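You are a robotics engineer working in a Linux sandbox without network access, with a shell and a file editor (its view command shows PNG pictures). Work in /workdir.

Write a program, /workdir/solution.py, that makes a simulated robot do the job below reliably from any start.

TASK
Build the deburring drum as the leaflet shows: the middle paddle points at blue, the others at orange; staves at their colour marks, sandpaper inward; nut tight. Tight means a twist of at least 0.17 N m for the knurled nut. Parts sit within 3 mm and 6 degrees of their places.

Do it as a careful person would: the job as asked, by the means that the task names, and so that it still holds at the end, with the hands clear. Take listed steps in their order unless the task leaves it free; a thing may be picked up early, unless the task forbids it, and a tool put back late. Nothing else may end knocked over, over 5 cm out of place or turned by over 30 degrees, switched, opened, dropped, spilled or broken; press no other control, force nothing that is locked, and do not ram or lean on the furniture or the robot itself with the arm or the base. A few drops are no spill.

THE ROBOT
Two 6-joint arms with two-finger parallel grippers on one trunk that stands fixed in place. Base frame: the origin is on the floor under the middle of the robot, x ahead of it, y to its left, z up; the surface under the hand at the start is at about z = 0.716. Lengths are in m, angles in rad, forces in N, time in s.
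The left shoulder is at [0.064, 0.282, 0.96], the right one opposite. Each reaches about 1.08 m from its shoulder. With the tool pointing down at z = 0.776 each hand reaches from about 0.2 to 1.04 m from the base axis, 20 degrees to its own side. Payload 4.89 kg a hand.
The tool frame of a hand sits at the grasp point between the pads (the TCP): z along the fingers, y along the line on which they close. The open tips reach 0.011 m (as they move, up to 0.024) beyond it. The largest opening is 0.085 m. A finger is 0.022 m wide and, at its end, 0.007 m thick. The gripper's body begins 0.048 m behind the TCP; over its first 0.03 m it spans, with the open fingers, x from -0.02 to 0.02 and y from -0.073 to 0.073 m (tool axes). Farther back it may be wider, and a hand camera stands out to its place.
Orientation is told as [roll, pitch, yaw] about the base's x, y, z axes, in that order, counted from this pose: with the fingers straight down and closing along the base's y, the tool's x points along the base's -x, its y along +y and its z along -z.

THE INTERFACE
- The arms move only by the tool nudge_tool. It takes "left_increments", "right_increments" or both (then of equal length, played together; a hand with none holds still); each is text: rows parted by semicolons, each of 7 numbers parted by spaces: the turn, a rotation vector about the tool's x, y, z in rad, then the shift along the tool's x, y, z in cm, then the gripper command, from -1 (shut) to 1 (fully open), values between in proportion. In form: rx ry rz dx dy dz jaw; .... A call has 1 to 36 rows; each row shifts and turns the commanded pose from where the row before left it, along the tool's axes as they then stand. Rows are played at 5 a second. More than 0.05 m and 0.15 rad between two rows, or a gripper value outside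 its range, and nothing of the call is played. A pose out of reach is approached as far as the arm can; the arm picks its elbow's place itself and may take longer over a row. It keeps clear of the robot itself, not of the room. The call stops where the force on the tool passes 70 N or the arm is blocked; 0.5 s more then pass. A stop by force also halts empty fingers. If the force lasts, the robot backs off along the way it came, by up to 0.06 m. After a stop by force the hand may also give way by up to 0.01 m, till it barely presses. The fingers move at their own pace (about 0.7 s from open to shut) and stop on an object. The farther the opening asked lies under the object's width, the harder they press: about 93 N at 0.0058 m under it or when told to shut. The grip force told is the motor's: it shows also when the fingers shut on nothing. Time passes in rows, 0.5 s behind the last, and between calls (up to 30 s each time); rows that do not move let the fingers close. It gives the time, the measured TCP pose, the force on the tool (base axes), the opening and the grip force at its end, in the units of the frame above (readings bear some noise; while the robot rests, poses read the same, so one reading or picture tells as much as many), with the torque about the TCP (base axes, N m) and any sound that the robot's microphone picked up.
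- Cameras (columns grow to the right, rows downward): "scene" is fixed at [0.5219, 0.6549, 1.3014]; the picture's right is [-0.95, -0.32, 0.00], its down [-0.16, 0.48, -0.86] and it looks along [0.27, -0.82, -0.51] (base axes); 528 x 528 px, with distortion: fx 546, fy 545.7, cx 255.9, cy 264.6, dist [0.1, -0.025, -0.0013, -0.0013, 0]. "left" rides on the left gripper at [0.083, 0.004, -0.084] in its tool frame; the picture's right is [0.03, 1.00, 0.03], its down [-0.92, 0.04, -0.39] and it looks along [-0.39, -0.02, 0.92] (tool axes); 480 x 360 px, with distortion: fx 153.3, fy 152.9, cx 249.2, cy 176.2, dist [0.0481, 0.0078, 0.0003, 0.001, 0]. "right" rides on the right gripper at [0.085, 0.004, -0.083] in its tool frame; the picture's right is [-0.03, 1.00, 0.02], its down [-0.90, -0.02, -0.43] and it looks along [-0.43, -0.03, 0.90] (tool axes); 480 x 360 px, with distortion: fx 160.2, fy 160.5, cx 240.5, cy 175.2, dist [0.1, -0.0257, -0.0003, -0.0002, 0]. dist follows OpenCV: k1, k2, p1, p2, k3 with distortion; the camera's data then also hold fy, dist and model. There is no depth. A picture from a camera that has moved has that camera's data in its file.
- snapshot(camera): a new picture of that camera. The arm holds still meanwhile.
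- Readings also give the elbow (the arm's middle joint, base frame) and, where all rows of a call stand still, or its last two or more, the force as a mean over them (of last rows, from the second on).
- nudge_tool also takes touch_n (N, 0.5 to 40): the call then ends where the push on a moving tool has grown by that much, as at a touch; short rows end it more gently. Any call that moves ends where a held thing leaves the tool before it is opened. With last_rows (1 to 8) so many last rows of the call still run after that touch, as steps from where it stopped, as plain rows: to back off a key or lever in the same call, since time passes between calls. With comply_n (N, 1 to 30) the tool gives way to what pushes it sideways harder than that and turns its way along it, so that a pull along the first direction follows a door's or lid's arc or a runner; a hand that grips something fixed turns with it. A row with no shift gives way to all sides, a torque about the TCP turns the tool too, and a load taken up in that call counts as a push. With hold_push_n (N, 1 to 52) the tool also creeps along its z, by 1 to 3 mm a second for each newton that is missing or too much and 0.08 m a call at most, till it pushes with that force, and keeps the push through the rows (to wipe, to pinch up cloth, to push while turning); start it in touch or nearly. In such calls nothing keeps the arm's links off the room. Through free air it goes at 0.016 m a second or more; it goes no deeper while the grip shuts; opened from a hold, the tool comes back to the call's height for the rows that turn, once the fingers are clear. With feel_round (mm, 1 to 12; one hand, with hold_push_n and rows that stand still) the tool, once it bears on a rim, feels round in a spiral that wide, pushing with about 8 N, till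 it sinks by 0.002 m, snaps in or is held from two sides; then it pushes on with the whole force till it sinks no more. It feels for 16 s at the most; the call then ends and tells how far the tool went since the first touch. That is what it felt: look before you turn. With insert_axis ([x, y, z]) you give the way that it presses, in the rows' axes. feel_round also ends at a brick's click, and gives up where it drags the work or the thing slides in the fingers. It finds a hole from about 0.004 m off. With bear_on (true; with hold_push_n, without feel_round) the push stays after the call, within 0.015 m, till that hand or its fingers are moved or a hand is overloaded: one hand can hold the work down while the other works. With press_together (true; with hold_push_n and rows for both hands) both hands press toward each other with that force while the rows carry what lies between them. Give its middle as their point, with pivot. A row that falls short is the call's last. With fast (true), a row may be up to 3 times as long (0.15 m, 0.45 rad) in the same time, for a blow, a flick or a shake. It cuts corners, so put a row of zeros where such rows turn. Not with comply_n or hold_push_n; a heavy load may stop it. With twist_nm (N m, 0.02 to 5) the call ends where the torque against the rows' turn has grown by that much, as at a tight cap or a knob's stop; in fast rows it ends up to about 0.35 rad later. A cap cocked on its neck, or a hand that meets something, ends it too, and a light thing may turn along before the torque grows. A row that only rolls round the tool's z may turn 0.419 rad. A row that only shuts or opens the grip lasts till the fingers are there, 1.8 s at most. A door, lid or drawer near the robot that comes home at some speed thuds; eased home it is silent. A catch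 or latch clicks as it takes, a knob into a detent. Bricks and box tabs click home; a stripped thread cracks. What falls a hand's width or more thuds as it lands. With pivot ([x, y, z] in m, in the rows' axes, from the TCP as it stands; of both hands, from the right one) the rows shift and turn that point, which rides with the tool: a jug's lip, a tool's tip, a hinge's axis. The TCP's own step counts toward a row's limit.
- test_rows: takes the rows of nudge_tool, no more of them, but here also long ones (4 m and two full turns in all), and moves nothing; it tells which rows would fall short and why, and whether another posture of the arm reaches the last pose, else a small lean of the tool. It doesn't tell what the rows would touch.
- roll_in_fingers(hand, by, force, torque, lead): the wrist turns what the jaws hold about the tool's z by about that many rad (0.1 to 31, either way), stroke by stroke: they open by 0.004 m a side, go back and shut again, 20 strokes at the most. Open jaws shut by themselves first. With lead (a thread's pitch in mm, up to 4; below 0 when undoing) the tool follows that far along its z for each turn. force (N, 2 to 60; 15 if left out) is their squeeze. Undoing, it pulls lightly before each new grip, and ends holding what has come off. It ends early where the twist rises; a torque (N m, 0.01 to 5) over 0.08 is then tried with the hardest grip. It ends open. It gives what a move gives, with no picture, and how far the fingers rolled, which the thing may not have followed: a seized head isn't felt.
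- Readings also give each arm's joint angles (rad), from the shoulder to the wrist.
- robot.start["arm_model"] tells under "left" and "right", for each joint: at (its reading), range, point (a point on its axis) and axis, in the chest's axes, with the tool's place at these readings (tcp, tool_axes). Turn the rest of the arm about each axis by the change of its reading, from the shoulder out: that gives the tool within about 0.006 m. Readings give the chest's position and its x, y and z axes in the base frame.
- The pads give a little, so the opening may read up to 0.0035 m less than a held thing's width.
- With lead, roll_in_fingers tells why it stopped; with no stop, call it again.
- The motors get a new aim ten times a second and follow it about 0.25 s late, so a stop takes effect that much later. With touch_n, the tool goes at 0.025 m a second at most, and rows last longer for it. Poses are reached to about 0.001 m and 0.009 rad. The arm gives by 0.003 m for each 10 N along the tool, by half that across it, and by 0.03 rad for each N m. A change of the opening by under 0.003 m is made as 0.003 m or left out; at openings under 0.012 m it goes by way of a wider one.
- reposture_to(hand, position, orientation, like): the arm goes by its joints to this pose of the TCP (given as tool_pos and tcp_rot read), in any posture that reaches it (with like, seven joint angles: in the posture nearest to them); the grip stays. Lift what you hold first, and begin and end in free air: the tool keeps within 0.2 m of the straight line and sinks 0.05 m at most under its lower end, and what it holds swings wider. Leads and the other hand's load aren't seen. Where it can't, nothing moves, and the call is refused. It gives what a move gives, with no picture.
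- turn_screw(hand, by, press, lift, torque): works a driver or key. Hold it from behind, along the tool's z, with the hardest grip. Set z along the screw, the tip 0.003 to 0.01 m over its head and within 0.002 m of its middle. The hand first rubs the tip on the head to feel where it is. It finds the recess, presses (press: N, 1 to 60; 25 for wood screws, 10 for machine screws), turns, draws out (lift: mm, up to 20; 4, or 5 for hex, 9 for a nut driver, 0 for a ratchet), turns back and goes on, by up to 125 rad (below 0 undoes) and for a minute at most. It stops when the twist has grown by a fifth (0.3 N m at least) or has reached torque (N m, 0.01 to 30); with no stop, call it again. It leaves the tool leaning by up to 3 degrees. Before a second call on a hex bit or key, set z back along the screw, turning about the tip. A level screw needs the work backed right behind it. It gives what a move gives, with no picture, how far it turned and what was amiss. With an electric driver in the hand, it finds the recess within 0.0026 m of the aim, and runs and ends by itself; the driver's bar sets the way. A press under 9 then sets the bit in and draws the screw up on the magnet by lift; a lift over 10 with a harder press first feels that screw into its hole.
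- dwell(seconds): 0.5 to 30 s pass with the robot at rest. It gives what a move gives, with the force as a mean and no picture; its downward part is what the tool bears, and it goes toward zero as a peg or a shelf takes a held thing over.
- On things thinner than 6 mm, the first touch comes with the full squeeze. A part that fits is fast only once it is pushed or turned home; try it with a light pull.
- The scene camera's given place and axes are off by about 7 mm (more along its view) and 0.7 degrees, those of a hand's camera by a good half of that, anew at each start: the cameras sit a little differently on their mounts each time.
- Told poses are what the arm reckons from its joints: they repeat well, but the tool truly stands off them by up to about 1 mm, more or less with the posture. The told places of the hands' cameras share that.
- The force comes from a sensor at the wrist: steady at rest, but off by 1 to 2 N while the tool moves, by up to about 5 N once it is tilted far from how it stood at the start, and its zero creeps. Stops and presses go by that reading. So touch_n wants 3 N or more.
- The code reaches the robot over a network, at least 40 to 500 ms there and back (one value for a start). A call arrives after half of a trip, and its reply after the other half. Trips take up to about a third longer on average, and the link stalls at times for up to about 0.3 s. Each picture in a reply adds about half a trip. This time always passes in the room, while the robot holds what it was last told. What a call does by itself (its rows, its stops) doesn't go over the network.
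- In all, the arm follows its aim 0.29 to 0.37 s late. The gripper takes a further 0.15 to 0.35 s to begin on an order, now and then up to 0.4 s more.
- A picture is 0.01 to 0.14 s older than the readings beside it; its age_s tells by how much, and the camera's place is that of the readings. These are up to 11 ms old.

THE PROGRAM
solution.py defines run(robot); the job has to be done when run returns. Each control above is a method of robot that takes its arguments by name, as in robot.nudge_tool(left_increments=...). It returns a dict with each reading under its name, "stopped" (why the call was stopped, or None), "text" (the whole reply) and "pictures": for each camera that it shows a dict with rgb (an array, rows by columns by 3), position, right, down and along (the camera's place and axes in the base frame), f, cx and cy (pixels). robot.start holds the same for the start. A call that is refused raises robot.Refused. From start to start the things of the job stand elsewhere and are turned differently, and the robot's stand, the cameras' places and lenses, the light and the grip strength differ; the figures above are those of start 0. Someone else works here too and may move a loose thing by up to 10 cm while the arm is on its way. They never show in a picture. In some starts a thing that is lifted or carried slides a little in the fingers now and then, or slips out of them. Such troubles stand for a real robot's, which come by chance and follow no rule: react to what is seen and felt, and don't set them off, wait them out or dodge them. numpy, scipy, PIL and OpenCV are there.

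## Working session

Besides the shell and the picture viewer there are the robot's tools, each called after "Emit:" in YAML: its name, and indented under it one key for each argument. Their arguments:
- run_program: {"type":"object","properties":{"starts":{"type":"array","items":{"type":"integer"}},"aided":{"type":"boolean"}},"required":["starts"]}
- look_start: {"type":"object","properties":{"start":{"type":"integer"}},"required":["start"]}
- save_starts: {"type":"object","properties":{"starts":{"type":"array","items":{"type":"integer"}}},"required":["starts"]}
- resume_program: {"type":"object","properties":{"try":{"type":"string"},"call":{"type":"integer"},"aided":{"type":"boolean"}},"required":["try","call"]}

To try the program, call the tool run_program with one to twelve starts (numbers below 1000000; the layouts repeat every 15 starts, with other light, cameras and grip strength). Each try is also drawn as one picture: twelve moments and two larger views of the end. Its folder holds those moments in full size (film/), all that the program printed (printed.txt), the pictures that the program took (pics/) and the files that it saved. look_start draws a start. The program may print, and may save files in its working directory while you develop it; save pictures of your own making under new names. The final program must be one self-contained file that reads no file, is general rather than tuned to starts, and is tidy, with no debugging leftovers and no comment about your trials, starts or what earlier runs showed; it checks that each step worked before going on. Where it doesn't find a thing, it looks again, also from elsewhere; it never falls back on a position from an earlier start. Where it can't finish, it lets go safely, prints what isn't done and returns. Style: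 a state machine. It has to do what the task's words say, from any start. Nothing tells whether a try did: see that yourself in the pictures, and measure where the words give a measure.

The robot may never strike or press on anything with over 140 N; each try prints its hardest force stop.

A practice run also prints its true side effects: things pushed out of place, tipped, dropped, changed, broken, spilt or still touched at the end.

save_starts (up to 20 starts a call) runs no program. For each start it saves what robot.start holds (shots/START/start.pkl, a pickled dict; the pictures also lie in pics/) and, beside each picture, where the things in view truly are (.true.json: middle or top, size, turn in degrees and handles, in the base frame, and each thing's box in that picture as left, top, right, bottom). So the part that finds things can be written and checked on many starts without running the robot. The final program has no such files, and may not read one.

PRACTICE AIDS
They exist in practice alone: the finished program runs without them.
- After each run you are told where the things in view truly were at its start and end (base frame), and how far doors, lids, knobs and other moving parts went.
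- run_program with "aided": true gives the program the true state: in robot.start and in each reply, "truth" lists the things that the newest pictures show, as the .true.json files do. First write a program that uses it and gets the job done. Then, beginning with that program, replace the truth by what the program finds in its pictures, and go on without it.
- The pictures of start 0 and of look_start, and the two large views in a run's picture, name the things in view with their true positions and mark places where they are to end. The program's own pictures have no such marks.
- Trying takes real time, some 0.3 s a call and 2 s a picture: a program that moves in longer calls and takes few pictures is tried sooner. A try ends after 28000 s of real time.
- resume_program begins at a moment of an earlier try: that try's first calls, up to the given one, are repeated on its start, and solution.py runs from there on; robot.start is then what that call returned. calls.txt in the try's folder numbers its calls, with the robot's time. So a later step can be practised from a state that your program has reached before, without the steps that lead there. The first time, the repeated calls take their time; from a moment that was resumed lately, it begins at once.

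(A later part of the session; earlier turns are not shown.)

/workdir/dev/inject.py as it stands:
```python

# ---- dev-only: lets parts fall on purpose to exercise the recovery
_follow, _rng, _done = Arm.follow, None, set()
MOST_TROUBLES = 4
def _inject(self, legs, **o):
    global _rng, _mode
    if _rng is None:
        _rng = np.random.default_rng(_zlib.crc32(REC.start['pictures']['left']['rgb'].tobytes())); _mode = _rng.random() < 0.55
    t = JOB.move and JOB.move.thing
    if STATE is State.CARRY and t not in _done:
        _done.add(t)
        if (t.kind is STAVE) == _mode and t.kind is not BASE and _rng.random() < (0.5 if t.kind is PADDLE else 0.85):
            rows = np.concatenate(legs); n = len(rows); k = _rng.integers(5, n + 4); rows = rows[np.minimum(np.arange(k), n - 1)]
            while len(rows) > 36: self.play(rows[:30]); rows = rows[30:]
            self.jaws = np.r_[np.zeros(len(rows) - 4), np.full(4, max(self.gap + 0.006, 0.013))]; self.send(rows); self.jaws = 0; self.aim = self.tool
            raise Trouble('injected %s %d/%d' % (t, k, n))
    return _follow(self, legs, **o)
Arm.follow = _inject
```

```bash
cd /workdir && ls && wc -l src/*.py && cat build.sh && cat src/j_job.py
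```

```text
build.sh
dev
pics
runs
shots
showtruth.py
solution.py
src
start0
summ.py
v
  161 src/a_geom.py
   47 src/b_hand.py
  106 src/c_view.py
  186 src/d_shapes.py
  230 src/e_vision.py
   88 src/f_terrain.py
  216 src/g_arm.py
  269 src/h_bench.py
  267 src/i_plan.py
  457 src/j_job.py
 2027 total
#!/bin/bash
# ./build.sh dev -> with recorder; ./build.sh -> final
cd /workdir
if [ "$1" = inject ]; then cat src/*.py dev/rec.py dev/inject.py > solution.py; elif [ "$1" = dev ]; then cat src/*.py dev/rec.py > solution.py; else cat src/*.py | grep -v '#DBG' > solution.py; fi
python -m py_compile solution.py && rm -rf __pycache__ && wc -l solution.py


# ------------------------------------------------------------------ the job

class State(enum.Enum):
    SURVEY = enum.auto()
    CALIBRATE = enum.auto()
    FIND = enum.auto()
    READ_STAVES = enum.auto()
    CHOOSE = enum.auto()
    APPROACH = enum.auto()
    GRASP = enum.auto()
    CARRY = enum.auto()
    INSERT = enum.auto()
    RELEASE = enum.auto()
    CHECK = enum.auto()
    TIGHTEN = enum.auto()
    CHECK_NUT = enum.auto()
    RECOVER = enum.auto()
    SEEK = enum.auto()
    LEAVE = enum.auto()
    DONE = enum.auto()


MOST_TROUBLES, MOST_MOVES, MOST_TRIES, MOST_STROKES = 7, 45, 3, 24
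ABOVE_PARTS, ABOVE_STAVES = 0.19, 0.125
LOOKOUTS = [(0.88, 0.13), (0.88, -0.13), (0.8, -0.35), (0.62, -0.15), (0.65, 0.15), (0.85, 0.38), (1.0, 0.0)]
NUDGE, PUSH, HOLD_DOWN = 10, 12, 24
SNUG, TIGHT = 0.07, 0.25
PAST_THE_RIM = {PADDLE: 0.014, STAVE: 0.009, DISC: 0.005, BEARING: 0.01, PULLEY: 0.008, NUT: 0.004}
MOST_OFFSET, MOST_TURN = 0.004, 3.5 * DEG


def standoff(tool):
    """The pose from which the camera has a clear view of where the fingers are at this pose."""
    return shift(z=0.03) @ tool @ shift(z=-0.03)


class Job:
    """The state machine; each state is a method that returns the next state.

    `hold` is the tool's pose in the frame of the thing in the hand, or None while the hands are empty;
    `troubles` counts what has gone wrong since a part was last put on.
    """

    def __init__(self, robot):
        self.robot, self.bench = robot, Bench()
        self.arms = [Arm(robot, side) for side in SIDES]
        self.out = set(self.arms)
        self.views = [View(robot.start["pictures"][arm.side], arm.camera, arm.gap) for arm in self.arms]
        self.base = self.planner = self.move = self.hold = None
        self.steps, self.dropped, self.base_sited, self.nut_tight = [], set(), False, False
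        self.troubles = self.moves = 0

    def run(self):
        state = State.SURVEY
        while state is not State.DONE:
            try:
                dbg_state(self, state)  #DBG
                state = getattr(self, state.name.lower())()
            except (Trouble, self.robot.Refused) as trouble:
                print(f"{state.name}: {trouble}")
                dbg("TROUBLE", trouble)  #DBG
                self.troubles += 1
                if state is State.LEAVE:
                    break
                state = State.RECOVER if self.troubles < MOST_TROUBLES else State.LEAVE
        self.report()

    # Helpers

    def use(self, arm):
        """Sends the other arm out of the way."""
        for other in self.out - {arm}:
            other.travel(other.rest, self.bench.terrain(floor=ABOVE_PARTS))
        self.out = {arm}

    def nearest_arm(self, position):
        return min(self.arms, key=lambda arm: length(position - arm.linkage.root) - 0.1 * (arm in self.out))

    def look_at(self, arm, target, distance, slant=(0, 0), roll=None):
        """Takes a picture of a place; a hand that holds something does so itself."""
        arm = arm if self.hold is None else self.move.arm
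        self.use(arm)
        terrain = self.bench.terrain(floor=ABOVE_PARTS if self.base not in self.bench.things else ABOVE_STAVES)
        arm.travel(arm.viewpoint(terrain, target, distance, slant, roll), terrain)
        self.views.append(self.past_load(arm.look()))
        if self.planner is None:
            self.bench.clutter.carve(self.views[-1], [])
        return self.views[-1]

    def past_load(self, view):
        """The view without what the held thing covers."""
        if self.hold is None:
            return view
        self.move.thing.put(view.tool @ inverse(self.hold))
        return view.behind([body for thing in self.bench.group(self.move.thing) for body in thing.bodies()])

    def open_seats(self):
        """The seats that are still empty, step by step."""
        steps = [[seat for seat in step if seat.part is None] for step in self.steps]
        return [step for step in steps if step]

    def locate(self, thing, view, spread=ON_THE_BENCH):
        """Fits a loose thing to a new view; raises Trouble if it isn't about where it was."""
        if not self.bench.still_there(thing, [view], spread):
            raise Trouble(f"the {thing} is not where it was")

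    def measure_hold(self, view, drops, spread):
        """Fits the thing in the hand, which may have turned and sunk by any of the `drops`, to a view.

        How far it has sunk shows too weakly to be kept; that is left to touch.
        """
        thing, group, scene = self.move.thing, self.bench.group(self.move.thing), self.bench.things
        expected, fits = view.tool @ inverse(self.hold), []
        for swept in (False, True):
            thing.put(expected)
            if swept:
                sweep([view], group, scene, vector(z=-drops), thing.kind.slips if spread[5] else [0])
            sunk = expected[2, 3] - thing.position[2]
            share = refine([view], group, scene, spread, pose(thing.pose[:3, :3], self.move.pinched(thing.pose)))
            fits.append((share - 0.08 * swept, shift(z=sunk) @ thing.pose))
        share, where = max(fits, key=lambda fit: fit[0])
        thing.put(where if share > 0.4 else expected)
        dbg_fit(self, "held", view, [thing], share, expected)  #DBG
        self.hold = inverse(thing.pose) @ view.tool

    def target(self):
        """The tool pose at which the held thing sits in its seat."""
        move = self.move
        return move.seat.pose @ move.left @ inverse(move.taken) @ self.hold

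    def peek(self, holder, view):
        """A view of the holder: this one, or one from a little aside if the held thing hides too much."""
        def shown(motion):
            return len(Outline(view.moved(motion), self.bench.group(holder), self.bench.things).points)

        if shown(np.eye(4)) >= 60:
            return view
        arm, hover = self.move.arm, self.move.arm.aim
        asides = shift(*np.vstack([regular(0.07, 12), regular(0.12, 12)]).T) @ shift(z=0.01)
        lift = arm.lift_needed(self.bench.terrain().roomy, asides @ hover, np.vstack([arm.skin(arm.gap), arm.load]))
        arm.slide(max(asides[(arm.slack(asides @ hover) > 0) & (lift < 0)], key=shown, default=np.eye(4)) @ hover)
        view = self.past_load(arm.look())
        arm.slide(hover)
        return view

    def lower(self, touch=NUDGE):
        """Feels straight down and returns how far above its target the hand stops."""
        arm, goal, depth = self.move.arm, self.target(), self.move.depth
        high = arm.aim[2, 3] - goal[2, 3]
        heights = np.minimum([high, depth + 0.012, max(depth - 0.026, 0.012), 0.012, -0.012], high)
        stops = shift(z=heights - high) @ arm.aim
        arm.follow([leg for k, step in enumerate((0.005, 0.0015, 0.004, 0.0012))
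                    for leg in paced(stops[k:k + 2], step)], touch_n=touch)
        dbg("try high %.1f" % ((arm.tool[2, 3] - goal[2, 3]) / MM), (arm.tool - goal)[:2, 3] / MM, arm.force)  #DBG
        return arm.tool[2, 3] - goal[2, 3]

    def line_up(self, aside=0.0):
        """Moves the held thing level till it is over its seat, or this far outward of that."""
        arm, goal = self.move.arm, self.target()
        outward = -self.move.seat.pose[:2, 1] if self.move.thing.kind is STAVE else goal[:2, 1]
        arm.slide(shift(*aside * outward, arm.aim[2, 3] - goal[2, 3]) @ goal, 0.003)

    def sound_out(self):
        """Touches the rim beside the opening with the held thing, to learn how far it has sunk in the fingers."""
        arm = self.move.arm
        clear = shift(z=self.move.depth + 0.018) @ self.target()
        arm.slide(shift(z=clear[2, 3] - arm.aim[2, 3]) @ arm.aim, 0.004)
        self.line_up(0.009)
        sunk = self.lower(TOUCH) - self.move.depth
        dbg("NOTE sunk %.1f" % (sunk / MM))  #DBG
        arm.slide(shift(z=clear[2, 3] - arm.aim[2, 3]) @ arm.aim, 0.004)
        self.hold = self.hold @ shift(*np.clip(sunk, 0, 0.015) * clear[2, :3])
        self.line_up()

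    def let_go(self):
        arm = self.move.arm
        self.hold, self.bench.held, arm.load = None, None, np.zeros((0, 3))
        arm.grip(max(arm.gap, self.move.grasp.width) + GAP_TO_LEAVE)

    def back_off(self, arm):
        """Lifts the open hand off a part and looks down at it."""
        arm.slide(shift(z=0.025) @ arm.aim, 0.005)
        arm.slide(arm.within_reach(shift(z=[0.03]) @ arm.aim)[0], 0.01)
        return arm.look()

    def inspect(self, seat, view):
        """Measures how a part sits in its seat on the base and notes whether that will do."""
        where = self.bench.measure_seated(seat.part, view)
        off = inverse(seat.pose) @ where
        seat.askew = length(off[:3, 3]) > MOST_OFFSET or length(rotvec(off)) > MOST_TURN
        if seat.askew:
            seat.part.put(seat.local @ off, seat.holder)
            dbg("NOTE askew", seat.name)  #DBG

    # States

    def survey(self):
        """Finds the base from high above."""
        self.bench.stock, self.bench.missing, self.base = [], [], None
        self.bench.carve(self.views)
        self.views = [] if self.troubles else self.views
        for x, y in LOOKOUTS:
            arm = self.arms[y < 0]
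            self.look_at(arm, vector(x, y, self.bench.height), 0.38, (-0.2, 0), 2.6 * arm.outward)
            self.base = self.bench.spot_base(self.views)
            if self.base:
                self.bench.stock = [self.base]
                return State.CALIBRATE
        raise Trouble("the base is nowhere to be seen")

    def calibrate(self):
        """Looks at the base from all round with both cameras."""
        middle = self.base.position + PLATE_TOP * MM * UP
        for arm in self.arms:
            ahead = unit((middle - arm.linkage.root)[:2])
            aside = arm.outward * ahead @ [[0, 1], [-1, 0]]
            for x, y, distance, slant, roll in (
                    (0, 0.18, 0.34, 0.2 * aside, 2.4), (0, 0, 0.27, 0.55 * aside, 1.3), (0, 0, 0.25, -0.65 * ahead, 0),
                    (0, 0, 0.27, -0.5 * aside - 0.1 * ahead, -1.3), (0, 0, 0.26, 0.1 * ahead, -2.6),
                    (-0.1, 0.2, 0.27, -0.3 * ahead, -1.5)):
                self.look_at(arm, middle + (x, arm.outward * y, 0), distance, slant, arm.outward * roll)
        self.bench.calibrate_on_base(self.base, self.views)
        self.bench.expect_parts()
        self.steps = leaflet(self.base)
        return State.FIND

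    def find(self):
        """Finds the loose parts, with more pictures if some are missing."""
        bench = self.bench
        for x, y in LOOKOUTS:
            top_view = TopView(self.views, bench.height)
            if all([bench.search(thing, top_view) for thing in list(bench.missing)]):
                return State.CHOOSE if self.planner else State.READ_STAVES
            self.look_at(self.arms[y < 0], vector(x, y, bench.height), 0.28)
        raise Trouble("not found: " + ", ".join(map(str, bench.missing)))

    def read_staves(self):
        """Looks at the staves from both sides to tell their colours and sandpaper faces."""
        bench, rack = self.bench, self.bench.all(RACK)[0]
        middle = rack.position + 0.07 * UP
        for slant in ((0, 0.55), (0, -0.55), (0.3, 0.45), (-0.3, -0.45), (-0.3, 0.45), (0.3, -0.45)):
            self.locate(rack, self.look_at(self.nearest_arm(middle), middle, 0.22, rack.pose[:2, :2] @ slant))
            sureness = min([bench.read_stave(stave, self.views) for stave in bench.all(STAVE)])
            if sureness > 3 and sum(stave.colour == "blue" for stave in bench.all(STAVE)) == 3:
                bench.calibrate(self.views)
                bench.carve(self.views)
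                self.planner = Planner(bench, self.arms)
                return State.CHOOSE
        raise Trouble("the staves' faces can't be told apart")

    def choose(self):
        """Plans the next move in the leaflet's order."""
        self.views, steps, self.moves = [], self.open_seats(), self.moves + 1
        if self.nut_tight or self.moves > MOST_MOVES:
            return State.LEAVE
        if not steps:
            return State.TIGHTEN
        if self.hold is not None:
            if self.move.thing is not self.base:
                move = self.planner.onward_move(self.move, steps[0], self.troubles > 1)
                self.move = move if move.cost < np.inf else self.move
            return State.CARRY
        move = self.planner.next_move(steps[0], [seat.part for step in self.steps for seat in step])
        if move.cost > OUT_OF_REACH or (steps[0][0].kind is STAVE and not self.base_sited):
            self.base_sited = steps[0][0].kind is not PADDLE
            move = self.planner.base_move(self.base, sum(steps, [])) or move
        if move.cost > OUT_OF_REACH and move.thing is not self.base:
            raise Trouble(f"there is no way to put the {steps[0][0].name} on")
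        self.move = move
        return State.APPROACH

    def approach(self):
        """Brings the open hand near the thing and looks where exactly it lies."""
        move, arm, thing = self.move, self.move.arm, self.move.thing
        self.use(arm)
        arm.travel(standoff(thing.pose @ move.taken @ move.grasp.tool), self.bench.terrain(),
                   move.grasp.width + GAP_TO_TAKE)
        self.locate(thing.holder or thing, arm.look())
        return State.GRASP

    def grasp(self):
        """Closes the fingers on the thing, measures how it sits in them and lifts it."""
        move, arm, thing = self.move, self.move.arm, self.move.thing
        planned = move.taken @ move.grasp.tool
        goal = thing.pose @ planned
        above = goal @ shift(*0.025 * unit(goal[2, :3] * (1, 0, 1)))
        touched = arm.follow(paced([arm.aim, above], 0.005) + paced([above, goal], 0.003), touch_n=TOUCH)
        if touched and arm.tool[2, 3] > goal[2, 3] + 0.002:
            raise Trouble(f"the fingers met something above the {thing}")
        if not arm.holds(move.grasp.width):
            raise Trouble(f"the fingers did not close on the {thing}")
        self.hold, self.bench.held = planned @ shift(*(inverse(goal) @ arm.tool)[:3, 3] * (1, 0, 1)), thing
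        self.measure_hold(arm.look(), np.zeros(1), move.grasp.spread)
        arm.load = carry(inverse(arm.tool), np.vstack(thing.bodies() + [thing.position]))
        arm.slide(shift(z=0.03) @ arm.aim, 0.006)
        return State.CARRY

    def carry(self):
        """Takes the thing to just above its seat and looks at both."""
        move, arm, thing, holder = self.move, self.move.arm, self.move.thing, self.move.seat.holder
        above = 0.1 if thing.kind is STAVE else move.depth + 0.018
        arm.travel(shift(z=above) @ self.target(), self.bench.terrain())
        view = arm.look()
        self.measure_hold(view, MM * np.arange(12), np.multiply(move.grasp.spread, [0.3] * 3 + [1] * 3))
        if holder:
            self.locate(holder, self.peek(holder, self.past_load(view)), (2 * MM, 2 * MM, 0.3 * MM, 0, 0, 3 * DEG))
        return State.INSERT

    def insert(self):
        """Lowers the thing by touch, feeling round for the opening where it catches."""
        move, arm, thing = self.move, self.move.arm, self.move.thing
        self.line_up()
        high, past_the_rim = self.lower(), PAST_THE_RIM[thing.kind] if move.seat.holder else 0.015
        if move.seat.holder and past_the_rim < high < 0.025:
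            self.sound_out()
            high = self.lower()
        for reach in (3, 3, 5):
            if move.seat.holder and high > past_the_rim:
                arm.press(PUSH, feel_round=reach, insert_axis=list(-arm.aim[2, :3]))
                dbg("felt", (arm.tool - self.target())[:3, 3] / MM, arm.force)  #DBG
                if not arm.holds(move.grasp.width):
                    raise Trouble(f"the {thing} slipped out of the fingers")
                high = self.lower()
        if not -0.008 < high <= past_the_rim:
            raise Trouble(f"the {thing} does not come to rest in its seat")
        return State.RELEASE

    def release(self):
        seat = self.move.seat
        self.move.thing.put(seat.local, seat.holder)
        seat.part, seat.tries = self.move.thing, seat.tries + 1
        self.let_go()
        return State.CHECK

    def check(self):
        """Looks whether the thing sits as it should, and has it put in anew if it doesn't."""
        seat, thing, view = self.move.seat, self.move.thing, self.back_off(self.move.arm)
        self.locate(seat.holder or thing, view)
        if seat.holder is self.base:
            self.troubles = 0
            self.inspect(seat, view)
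        if seat.askew and seat.tries < MOST_TRIES:
            move = self.planner.matched({thing: self.planner.takes(thing)}, [seat])[0]
            if move.cost < np.inf:
                self.move, seat.part = move, None
                return State.APPROACH
        return State.CHOOSE

    def tighten(self):
        """Runs the nut down stroke by stroke, then tightens it while pressing the base onto the bench.

        That push has to keep the base from turning along, but must not slide the fingers down onto the pulley.
        """
        width = grasps(NUT, self.base.size)[0].width
        arm = self.arms[self.planner.wrench_costs(self.base).argmin()]
        self.use(arm)
        arm.travel(standoff(arm.wound_up(nut_grip(self.base))), self.bench.terrain(), width + GAP_TO_TAKE)
        self.locate(self.base, arm.look())
        start, snug, push = arm.wound_up(nut_grip(self.base)), False, HOLD_DOWN
        if arm.slide(start, 0.004, touch_n=TOUCH):
            raise Trouble("the fingers met something above the nut")
        for stroke in range(MOST_STROKES):
            if not arm.holds(width):
                raise Trouble("the fingers did not close on the nut")
            if snug:
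                stop, twist = arm.press(push, np.maximum(np.arange(-0.4, 1.2, 0.08), 0), twist_nm=TIGHT)
                slid = start[2, 3] - arm.tool[2, 3] > 0.004
                self.nut_tight = "torque grew" in stop and not slid
                snug = slid or twist > 1.5 * SNUG
                dbg("stroke", stroke, push, stop[30:50], twist, arm.force, (arm.tool - start)[:3, 3] / MM)  #DBG
                push = np.clip(push - 4 if slid else push + 5 * snug, 14, 45)
            else:
                stop, _ = arm.press(TOUCH, np.arange(0, 2 * arm.linkage.most_roll - 0.3, 0.3), twist_nm=SNUG)
                snug = bool(stop) or stroke > MOST_STROKES / 2
            arm.grip(width + GAP_TO_TAKE)
            if self.nut_tight:
                return State.CHECK_NUT
            rolled = np.ptp(arm.linkage.posture(np.stack([start, arm.aim]))[:, 5])
            arm.play(start @ turn(z=np.linspace(rolled, 0, 17)))
        raise Trouble("the nut does not get tight")

    def check_nut(self):
        """Looks whether the nut has gone all the way down."""
        seat, view = self.steps[-1][0], self.back_off(next(iter(self.out)))
        seat.local = seat.part.local = shift(z=-NUT_TRAVEL) @ seat.local
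        self.bench.fit(self.base, [view], 0.008)
        self.inspect(seat, view)
        return State.LEAVE

    def recover(self):
        """Backs off, with the thing if it is still in the hand, and looks again where everything is."""
        if self.move is None:
            self.planner = None
            return State.SURVEY
        arm, thing, bench = next(iter(self.out)), self.move.thing, self.bench
        if self.hold is not None and not arm.holds(self.move.grasp.width):
            thing.put(arm.tool @ inverse(self.hold))
            bench.missing.append(thing)
            self.dropped.add(thing)
            self.let_go()
        elif self.hold is None and arm.jaws == 0:
            arm.grip(arm.gap + GAP_TO_LEAVE)
        self.views, spot = [], vector(*arm.tool[:2, 3], bench.height)
        self.look_at(arm, spot, 0.3)
        self.look_at(arm, spot, 0.25, (-0.5, 0))
        bench.review(self.views)
        dbg("missing", [str(thing) for thing in bench.missing])  #DBG
        return State.SEEK

    def seek(self):
        """Looks from all round for what was dropped, closing in on the likeliest place."""
        bench = self.bench
        for thing in self.dropped.intersection(bench.missing):
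            for attempt, distance in enumerate((0.26, 0.2, 0.2)):
                spot = thing.middle if attempt else vector(*thing.middle[:2], bench.height + 0.03)
                slants = carry(turn(z=attempt), regular(0.27, 3))[:, :2]
                views = [self.look_at(self.nearest_arm(spot), spot, distance, slant) for slant in (*slants, (0, 0))]
                dbg_seek(self, thing, views)  #DBG
                share = bench.search_fallen(thing, views)
                dbg_fit(self, "NOTE fallen", views[-1], [thing], share, thing.pose)  #DBG
                if attempt and share > FITS and (thing.kind is not STAVE or bench.read_stave(thing, views) > 2):
                    bench.missing.remove(thing)
                    break
            else:
                if thing.kind is STAVE:
                    raise Trouble(f"the dropped {thing} is nowhere to be seen")
        return State.FIND

    def leave(self):
        """Sets down what is still held and takes both hands away."""
        if self.hold is not None:
            arm = self.move.arm
            arm.slide(shift(z=self.bench.height - arm.aim[2, 3]) @ arm.aim, 0.003, touch_n=TOUCH)
            self.let_go()
        for arm in self.out:
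            if arm.jaws == 0:
                arm.grip(arm.gap + GAP_TO_LEAVE)
        self.use(None)
        return State.DONE

    def report(self):
        seats = sum(self.steps, [])
        faults = [f"the {seat.name} is not on" for seat in seats if seat.part is None]
        faults += [f"the {seat.name} may sit off its place" for seat in seats if seat.part and seat.askew]
        faults += [] if self.nut_tight else ["the nut is not tight"]
        if not seats:
            print("Not done: nothing is built, because the parts were not found.")
        else:
            print("Not done: " + "; ".join(faults) + "." if faults else "The drum is built and its nut is tight.")


def run(robot):
    robot = record(robot)  #DBG
    Job(robot).run()
    print(' ' * 3000)  #DBG
```

```bash
cd /workdir && cat src/h_bench.py
```

```text
# ------------------------------------------------------- what is on the bench

FITS = 0.55


def clearest(views, thing, scene, most=3):
    """The views that show a thing best: near, from above and unhidden."""
    top = thing.points(thing.kind.corners[thing.kind.corners[:, 2] > 0])
    usable = [view for view in views if length(view.eye - thing.position) < 0.55
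              and unit(view.eye - thing.position)[2] > 0.5 and in_sight(view, top, scene).mean() > 0.6]
    return sorted(usable, key=lambda view: length(view.eye - thing.position) ** 2 / (view.eye - thing.position)[2])[:most]


def tint(view, points, scene):
    """How much redder than blue, and how bright, a view shows the points; NaN if it shows too few of them."""
    seen = in_sight(view, points, scene)
    if seen.mean() < 0.5:
        return np.nan, np.nan
    red, _, blue = np.log(sample(view.rgb, view.project(points[seen])) + 8).T
    return np.median(red - blue), np.median(np.maximum(red, blue))


class Cloud:
    """How well the views agree that the space round a lost thing has its colour, from -1 to 1.

    What known things hide counts neither way, and neither does the colour in front of clutter or of like things.
    """

    CELL, CELLS = 0.003, np.array([140, 140, 62])

    def __init__(self, views, thing, bench):
        self.corner = vector(*thing.middle[:2], bench.height) - self.CELL * vector(*self.CELLS[:2] / 2, 1)
        alike = bench.bodies(without=[other for other in bench.things if other.looks != thing.looks])
        fresh = {view: view.colours[thing.looks] * view.behind(alike).free for view in views}

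        def shown(view, points):
            ground = view.eye + (points - view.eye) * (view.eye[2] - bench.height) / (view.eye - points)[:, 2:]
            trust = np.maximum(map_value(bench.clutter.bench, ground), 0.6 * (thing.kind is STAVE))
            return trust * sample(fresh[view], view.project(points))

        points = [self.corner[None]]
        for level in range(1, self.CELLS[2]):
            layer = self.corner + self.CELL * (vector(*grid(*map(np.arange, self.CELLS[:2])), level) + 0.5)
            points.append(layer[sum(shown(view, layer) for view in views) > 0.9])
        points = np.vstack(points)
        votes = np.mean([(shown(view, points) + sample(view.colours[thing.looks], view.project(points)) - 1)
                         * in_sight(view, points, bench.things) for view in views], 0)
        self.votes = -np.ones(self.CELLS, np.float32)
        self.votes[self.cells(points)] = votes
        self.votes, self.random = gaussian_filter(self.votes, 0.5), np.random.default_rng(0)
        away = length((points - thing.middle)[:, :2])
        self.points, self.density = points, gaussian_filter(self.votes, 1.5)[self.cells(points)] - 2 * away

    def cells(self, points):
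        return tuple(np.moveaxis(np.clip(((points - self.corner) / self.CELL).astype(int), 0, self.CELLS - 1), -1, 0))

    def score(self, poses, filling):
        return self.votes[self.cells(carry(poses, filling))].mean(-1)

    def breed(self, filling, seeds, tumble):
        """The pose that best lays flat points into the colour near the seeds; it stays level unless it may tumble."""
        random = self.random
        tilts = tumble * random.normal(size=(2, 4000))
        poses = (shift(*random.choice(seeds, 4000).T) @ turn(*tilts) @ turn(z=random.uniform(0, 2 * np.pi, 4000))
                 @ shift(*-random.choice(filling, 4000).T))
        for scale in np.geomspace(1, 0.1, 16):
            best = poses[np.argsort(-self.score(poses, filling))[:100]]
            steps = (scale * np.multiply(ANY_WAY, (1, 1, 1, tumble, tumble, 1)) * random.normal(size=(1500, 6))).T
            poses = np.concatenate([best, random.choice(best, 1500) @ shift(*steps[:3]) @ turn(*steps[3:])])
        return best[0]

    def sightings(self, thing, spots):
        """Likely poses of the thing at the densest spots, each with its score."""
        filling = thing.size * np.vstack([points for colour, points in thing.kind.zones if colour != "bench"])
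        flat = turn(x=90 * DEG * (thing.kind is STAVE)) @ shift(*-filling.mean(0))
        filling = carry(flat, self.random.permutation(filling)[:90])
        for _ in range(spots):
            near = length(self.points - self.points[self.density.argmax()]) < 0.025
            self.density[near] -= 0.5
            for tumble in (0, 1):
                where = self.breed(filling, self.points[near], tumble)
                yield self.score(where, filling), where @ flat


class Bench:
    """What is known of the bench: its height, the parts on it and what else is in the way."""

    def __init__(self):
        self.height, self.size = TOLD_HEIGHT, 1.0
        self.stock, self.missing, self.held = [], [], None
        self.clutter = Clutter(self.height)

    @property
    def things(self):
        """The things that rest at known places."""
        return [thing for thing in self.stock if (thing.holder or thing) not in self.missing + [self.held]]

    def expect_parts(self):
        """Lists the loose parts and the full rack as things to be looked for."""
        kinds = (RACK, DISC, PULLEY, PADDLE, PADDLE, PADDLE, BEARING, NUT)
        self.missing = [Thing(kind, np.eye(4), self.size) for kind in kinds]
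        self.stock += self.missing + [Thing(STAVE, slot, self.size, holder=self.missing[0]) for slot in RACK_SLOTS]

    def all(self, kind):
        return [thing for thing in self.things if thing.kind is kind]

    def group(self, thing):
        """A thing and all that it holds."""
        return [thing] + [other for other in self.stock if other.holder is thing]

    def bodies(self, without=()):
        return [body for thing in self.things if thing not in without for body in thing.bodies()]

    def terrain(self, without=(), floor=0.04):
        return Terrain(self.height, self.clutter, self.bodies(without), floor)

    def carve(self, views):
        self.clutter = Clutter(self.height)
        for view in views:
            self.clutter.carve(view, self.bodies())

    def spot_base(self, views):
        """The base roughly where the views show it, before the cameras are calibrated."""
        for _, where in TopView(views, self.height).sightings(BASE.zones, self.size, [0], 5):
            base = Thing(BASE, where, self.size)
            for view in clearest(views, base, [], 2):
                share, outline = outline_of_base(view, base)
                if share > 0.7:
                    return Thing(BASE, shift(*(base.position + outline.lead.position)[:2] / 2, self.height), self.size)
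        return None

    def calibrate_on_base(self, base, views):
        """The first calibration, from the base alone."""
        outlines = [outline for share, outline in (outline_of_base(view, base) for view in views) if share > 0.7]
        if any(sum(outline.view.camera is view.camera for outline in outlines) < 4 for view in views):
            raise Trouble("too few pictures show the base where it was")
        base.put(shift(*base.position) @ turn(z=yaw_of(outlines[0].lead.pose)))
        for outline in outlines:
            turned = yaw_of(outline.lead.pose) - yaw_of(base.pose)
            outline.local, outline.lead = carry(turn(z=turned - wrap(turned, 60 * DEG)), outline.local), base
        calibration = Calibration([outline.view for outline in outlines], [base])
        for spread in (20, 5, 2, 1, 1):
            calibration.improve(outlines, spread)
        self.calibrate(calibration.views)
        self.turn_to_orange(base, calibration.views)

    def calibrate(self, views):
        calibration = Calibration(views, self.things)
        for reach in (1.5, 1, 1):
            calibration.improve([Outline(view, self.group(thing), self.things).match(reach)
                                 for thing in calibration.places
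                                 for view in clearest(views, thing, [], len(views))], 0.7 * reach)
        self.height, self.size = self.things[0].position[2], self.things[0].size

    def fit(self, thing, views, radius=0.0, spread=ON_THE_BENCH):
        """Fits a loose thing, with what it holds, to the views and returns their support."""
        group, height = self.group(thing), thing.position[2]
        if radius:
            sweep(views, group, self.things, nearby(radius), thing.kind.trial_yaws)
        share = refine(views, group, self.things, spread)
        thing.put(shift(z=height - thing.position[2]) @ thing.pose)
        return share

    def still_there(self, thing, views, spread=ON_THE_BENCH):
        """Fits a loose thing to new views and tells whether it is about where it was."""
        before = thing.local
        share = self.fit(thing, views, spread=spread)
        if share < 0.7:
            first, thing.local = (share, thing.local), before
            second = self.fit(thing, views, 0.008, spread) - 0.1, thing.local
            share, thing.local = max(first, second, key=lambda fit: fit[0])
        dbg_fit(self, "locate", views[0], self.group(thing), share, before)  #DBG
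        if share < 0.5:
            thing.local = before
        return share >= 0.5

    def measure_seated(self, thing, view):
        """The pose at which a view shows a part that has been put on the base."""
        scene, fits = [other for other in self.things if other is not thing], []
        spread = (0.5 * MM, 0.5 * MM, MM, 0, 0, 8 * DEG * (thing.kind.folds != ROUND))
        spread = (MM, MM, MM, 3 * DEG, DEG, DEG) if thing.kind is STAVE else spread
        for swept in (False, True):
            trial = Thing(thing.kind, thing.pose, thing.size)
            if swept:
                sweep([view], [trial], scene, vector(z=MM * np.arange(10)), thing.kind.slips)
            fits.append((refine([view], [trial], scene, spread, trial.pose) - 0.08 * swept, trial.pose))
        share, where = max(fits, key=lambda fit: fit[0])
        dbg_fit(self, "seated", view, [Thing(thing.kind, where, thing.size)], share, thing.pose)  #DBG
        return where if share > 0.45 else thing.pose

    def review(self, views):
        """Fits the loose things to new views and lists those as missing that are no longer there."""
        for thing in [thing for thing in self.things if thing.holder is None]:
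            best = clearest(views, thing, [other for other in self.things if other not in self.group(thing)])
            if best and not self.still_there(thing, best):
                self.missing.append(thing)

    def search(self, thing, top_view):
        """Looks for a missing thing wherever nothing else is known to be, and tells whether it is found."""
        kind, last, fits = thing.kind, thing.pose, []
        others = [other for other in self.things if other is not thing and other.holder is not thing]
        yaws = np.arange(0, 360 / kind.folds, 8) * DEG if kind.folds < 6 else [yaw_of(last)]
        self.missing.remove(thing)
        for score, where in top_view.sightings(kind.zones, self.size, yaws, 14):
            thing.put(where)
            if score > 0.25 and all(length(o.position - thing.position) > 0.7 * o.kind.radius for o in others):
                views = clearest(top_view.views, thing, others)
                share = self.fit(thing, views, 0.004 + 0.08 * kind.radius) if views else 0
                fits += [(score * share, thing.pose)] if share > FITS else []
        if not fits:
            thing.put(last)
            self.missing.append(thing)
            return False
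        thing.put(max(fits, key=lambda fit: fit[0])[1])
        if kind is BASE:
            self.turn_to_orange(thing, top_view.views)
        turned = yaw_of(thing.pose) - yaw_of(last)
        thing.put(spun(thing.pose, wrap(turned, 2 * np.pi / (3 if kind is BASE else kind.folds)) - turned))
        return True

    def search_fallen(self, thing, views):
        """Puts a dropped thing where the views show it, however it lies, and returns their support."""
        kind, scene, fits = thing.kind, self.things, []
        ways_up = [np.eye(4)] if kind.flips else [np.eye(4), thing.scaled(kind.upside_down)]
        for (score, where), way_up in itertools.product(Cloud(views, thing, self).sightings(thing, 4), ways_up):
            thing.put(where @ way_up)
            sweep(views, [thing], scene, vector(*grid(*[MM * np.arange(-6, 7, 1.5)] * 3)))
            share = refine(views, [thing], scene, ANY_WAY, shift(*thing.middle), (3, 2, 2, 1.5, 1, 1))
            dbg("   cand %.2f %.2f" % (score, share), thing.middle, thing.pose[2, :3])  #DBG
            fits.append((share * ramp(score, -0.3, 0), thing.pose))
        share, thing.local = max(fits, key=lambda fit: fit[0] + 0.04 * fit[1][2, 2] * (not kind.flips))
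        self.level(thing)
        return share

    def level(self, thing):
        """Lays a thing exactly level, and onto the bench top, if it nearly is."""
        axes = np.vstack([thing.pose[:3, :3].T, -thing.pose[:3, :3].T])
        tilt = np.cross(axes[axes[:, 2].argmax()], UP)
        if length(tilt) < 4 * DEG:
            thing.put(shift(*thing.middle) @ turn(*tilt) @ shift(*-thing.middle) @ thing.pose)
            gap = np.vstack(thing.bodies())[:, 2].min() - self.height
            thing.put(shift(z=-gap * (gap < 0.0045)) @ thing.pose)

    def turn_to_orange(self, base, views):
        """Turns the model of the base so that its x axis points at an orange mark."""
        votes = 0
        for view, (k, mark) in itertools.product(views, enumerate(around(MARK_AREA, 6))):
            votes += (-1) ** k * np.nan_to_num(tint(view, base.points(mark), self.things)[0])
        if votes < 0:
            base.put(spun(base.pose, 60 * DEG))

    def read_stave(self, stave, views):
        """Sets a stave's colour and turns its model's y toward the sandpaper. Returns how sure that is."""
        warmth = sureness = 0
        for view, face in itertools.product(views, (1, -1)):
            strips = [stave.points(strip * (1, face, 1)) for strip in STAVE_STRIPS]
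            (redness, end), (_, middle) = (tint(view, strip, self.things) for strip in strips)
            way = view.eye - strips[1].mean(0)
            fineness = face * (way @ stave.pose[:3, 1]) / length(way) ** 2
            if fineness > 0.9 and abs(redness) > 0.3 and np.isfinite(middle):
                warmth += fineness * redness
                sureness += fineness * face * np.clip((end - middle - 0.25) / 0.15, -1, 1)
        if warmth:
            stave.colour = "orange" if warmth > 0 else "blue"
        if sureness < 0:
            stave.local = stave.local @ turn(z=np.pi)
        return abs(sureness)
```

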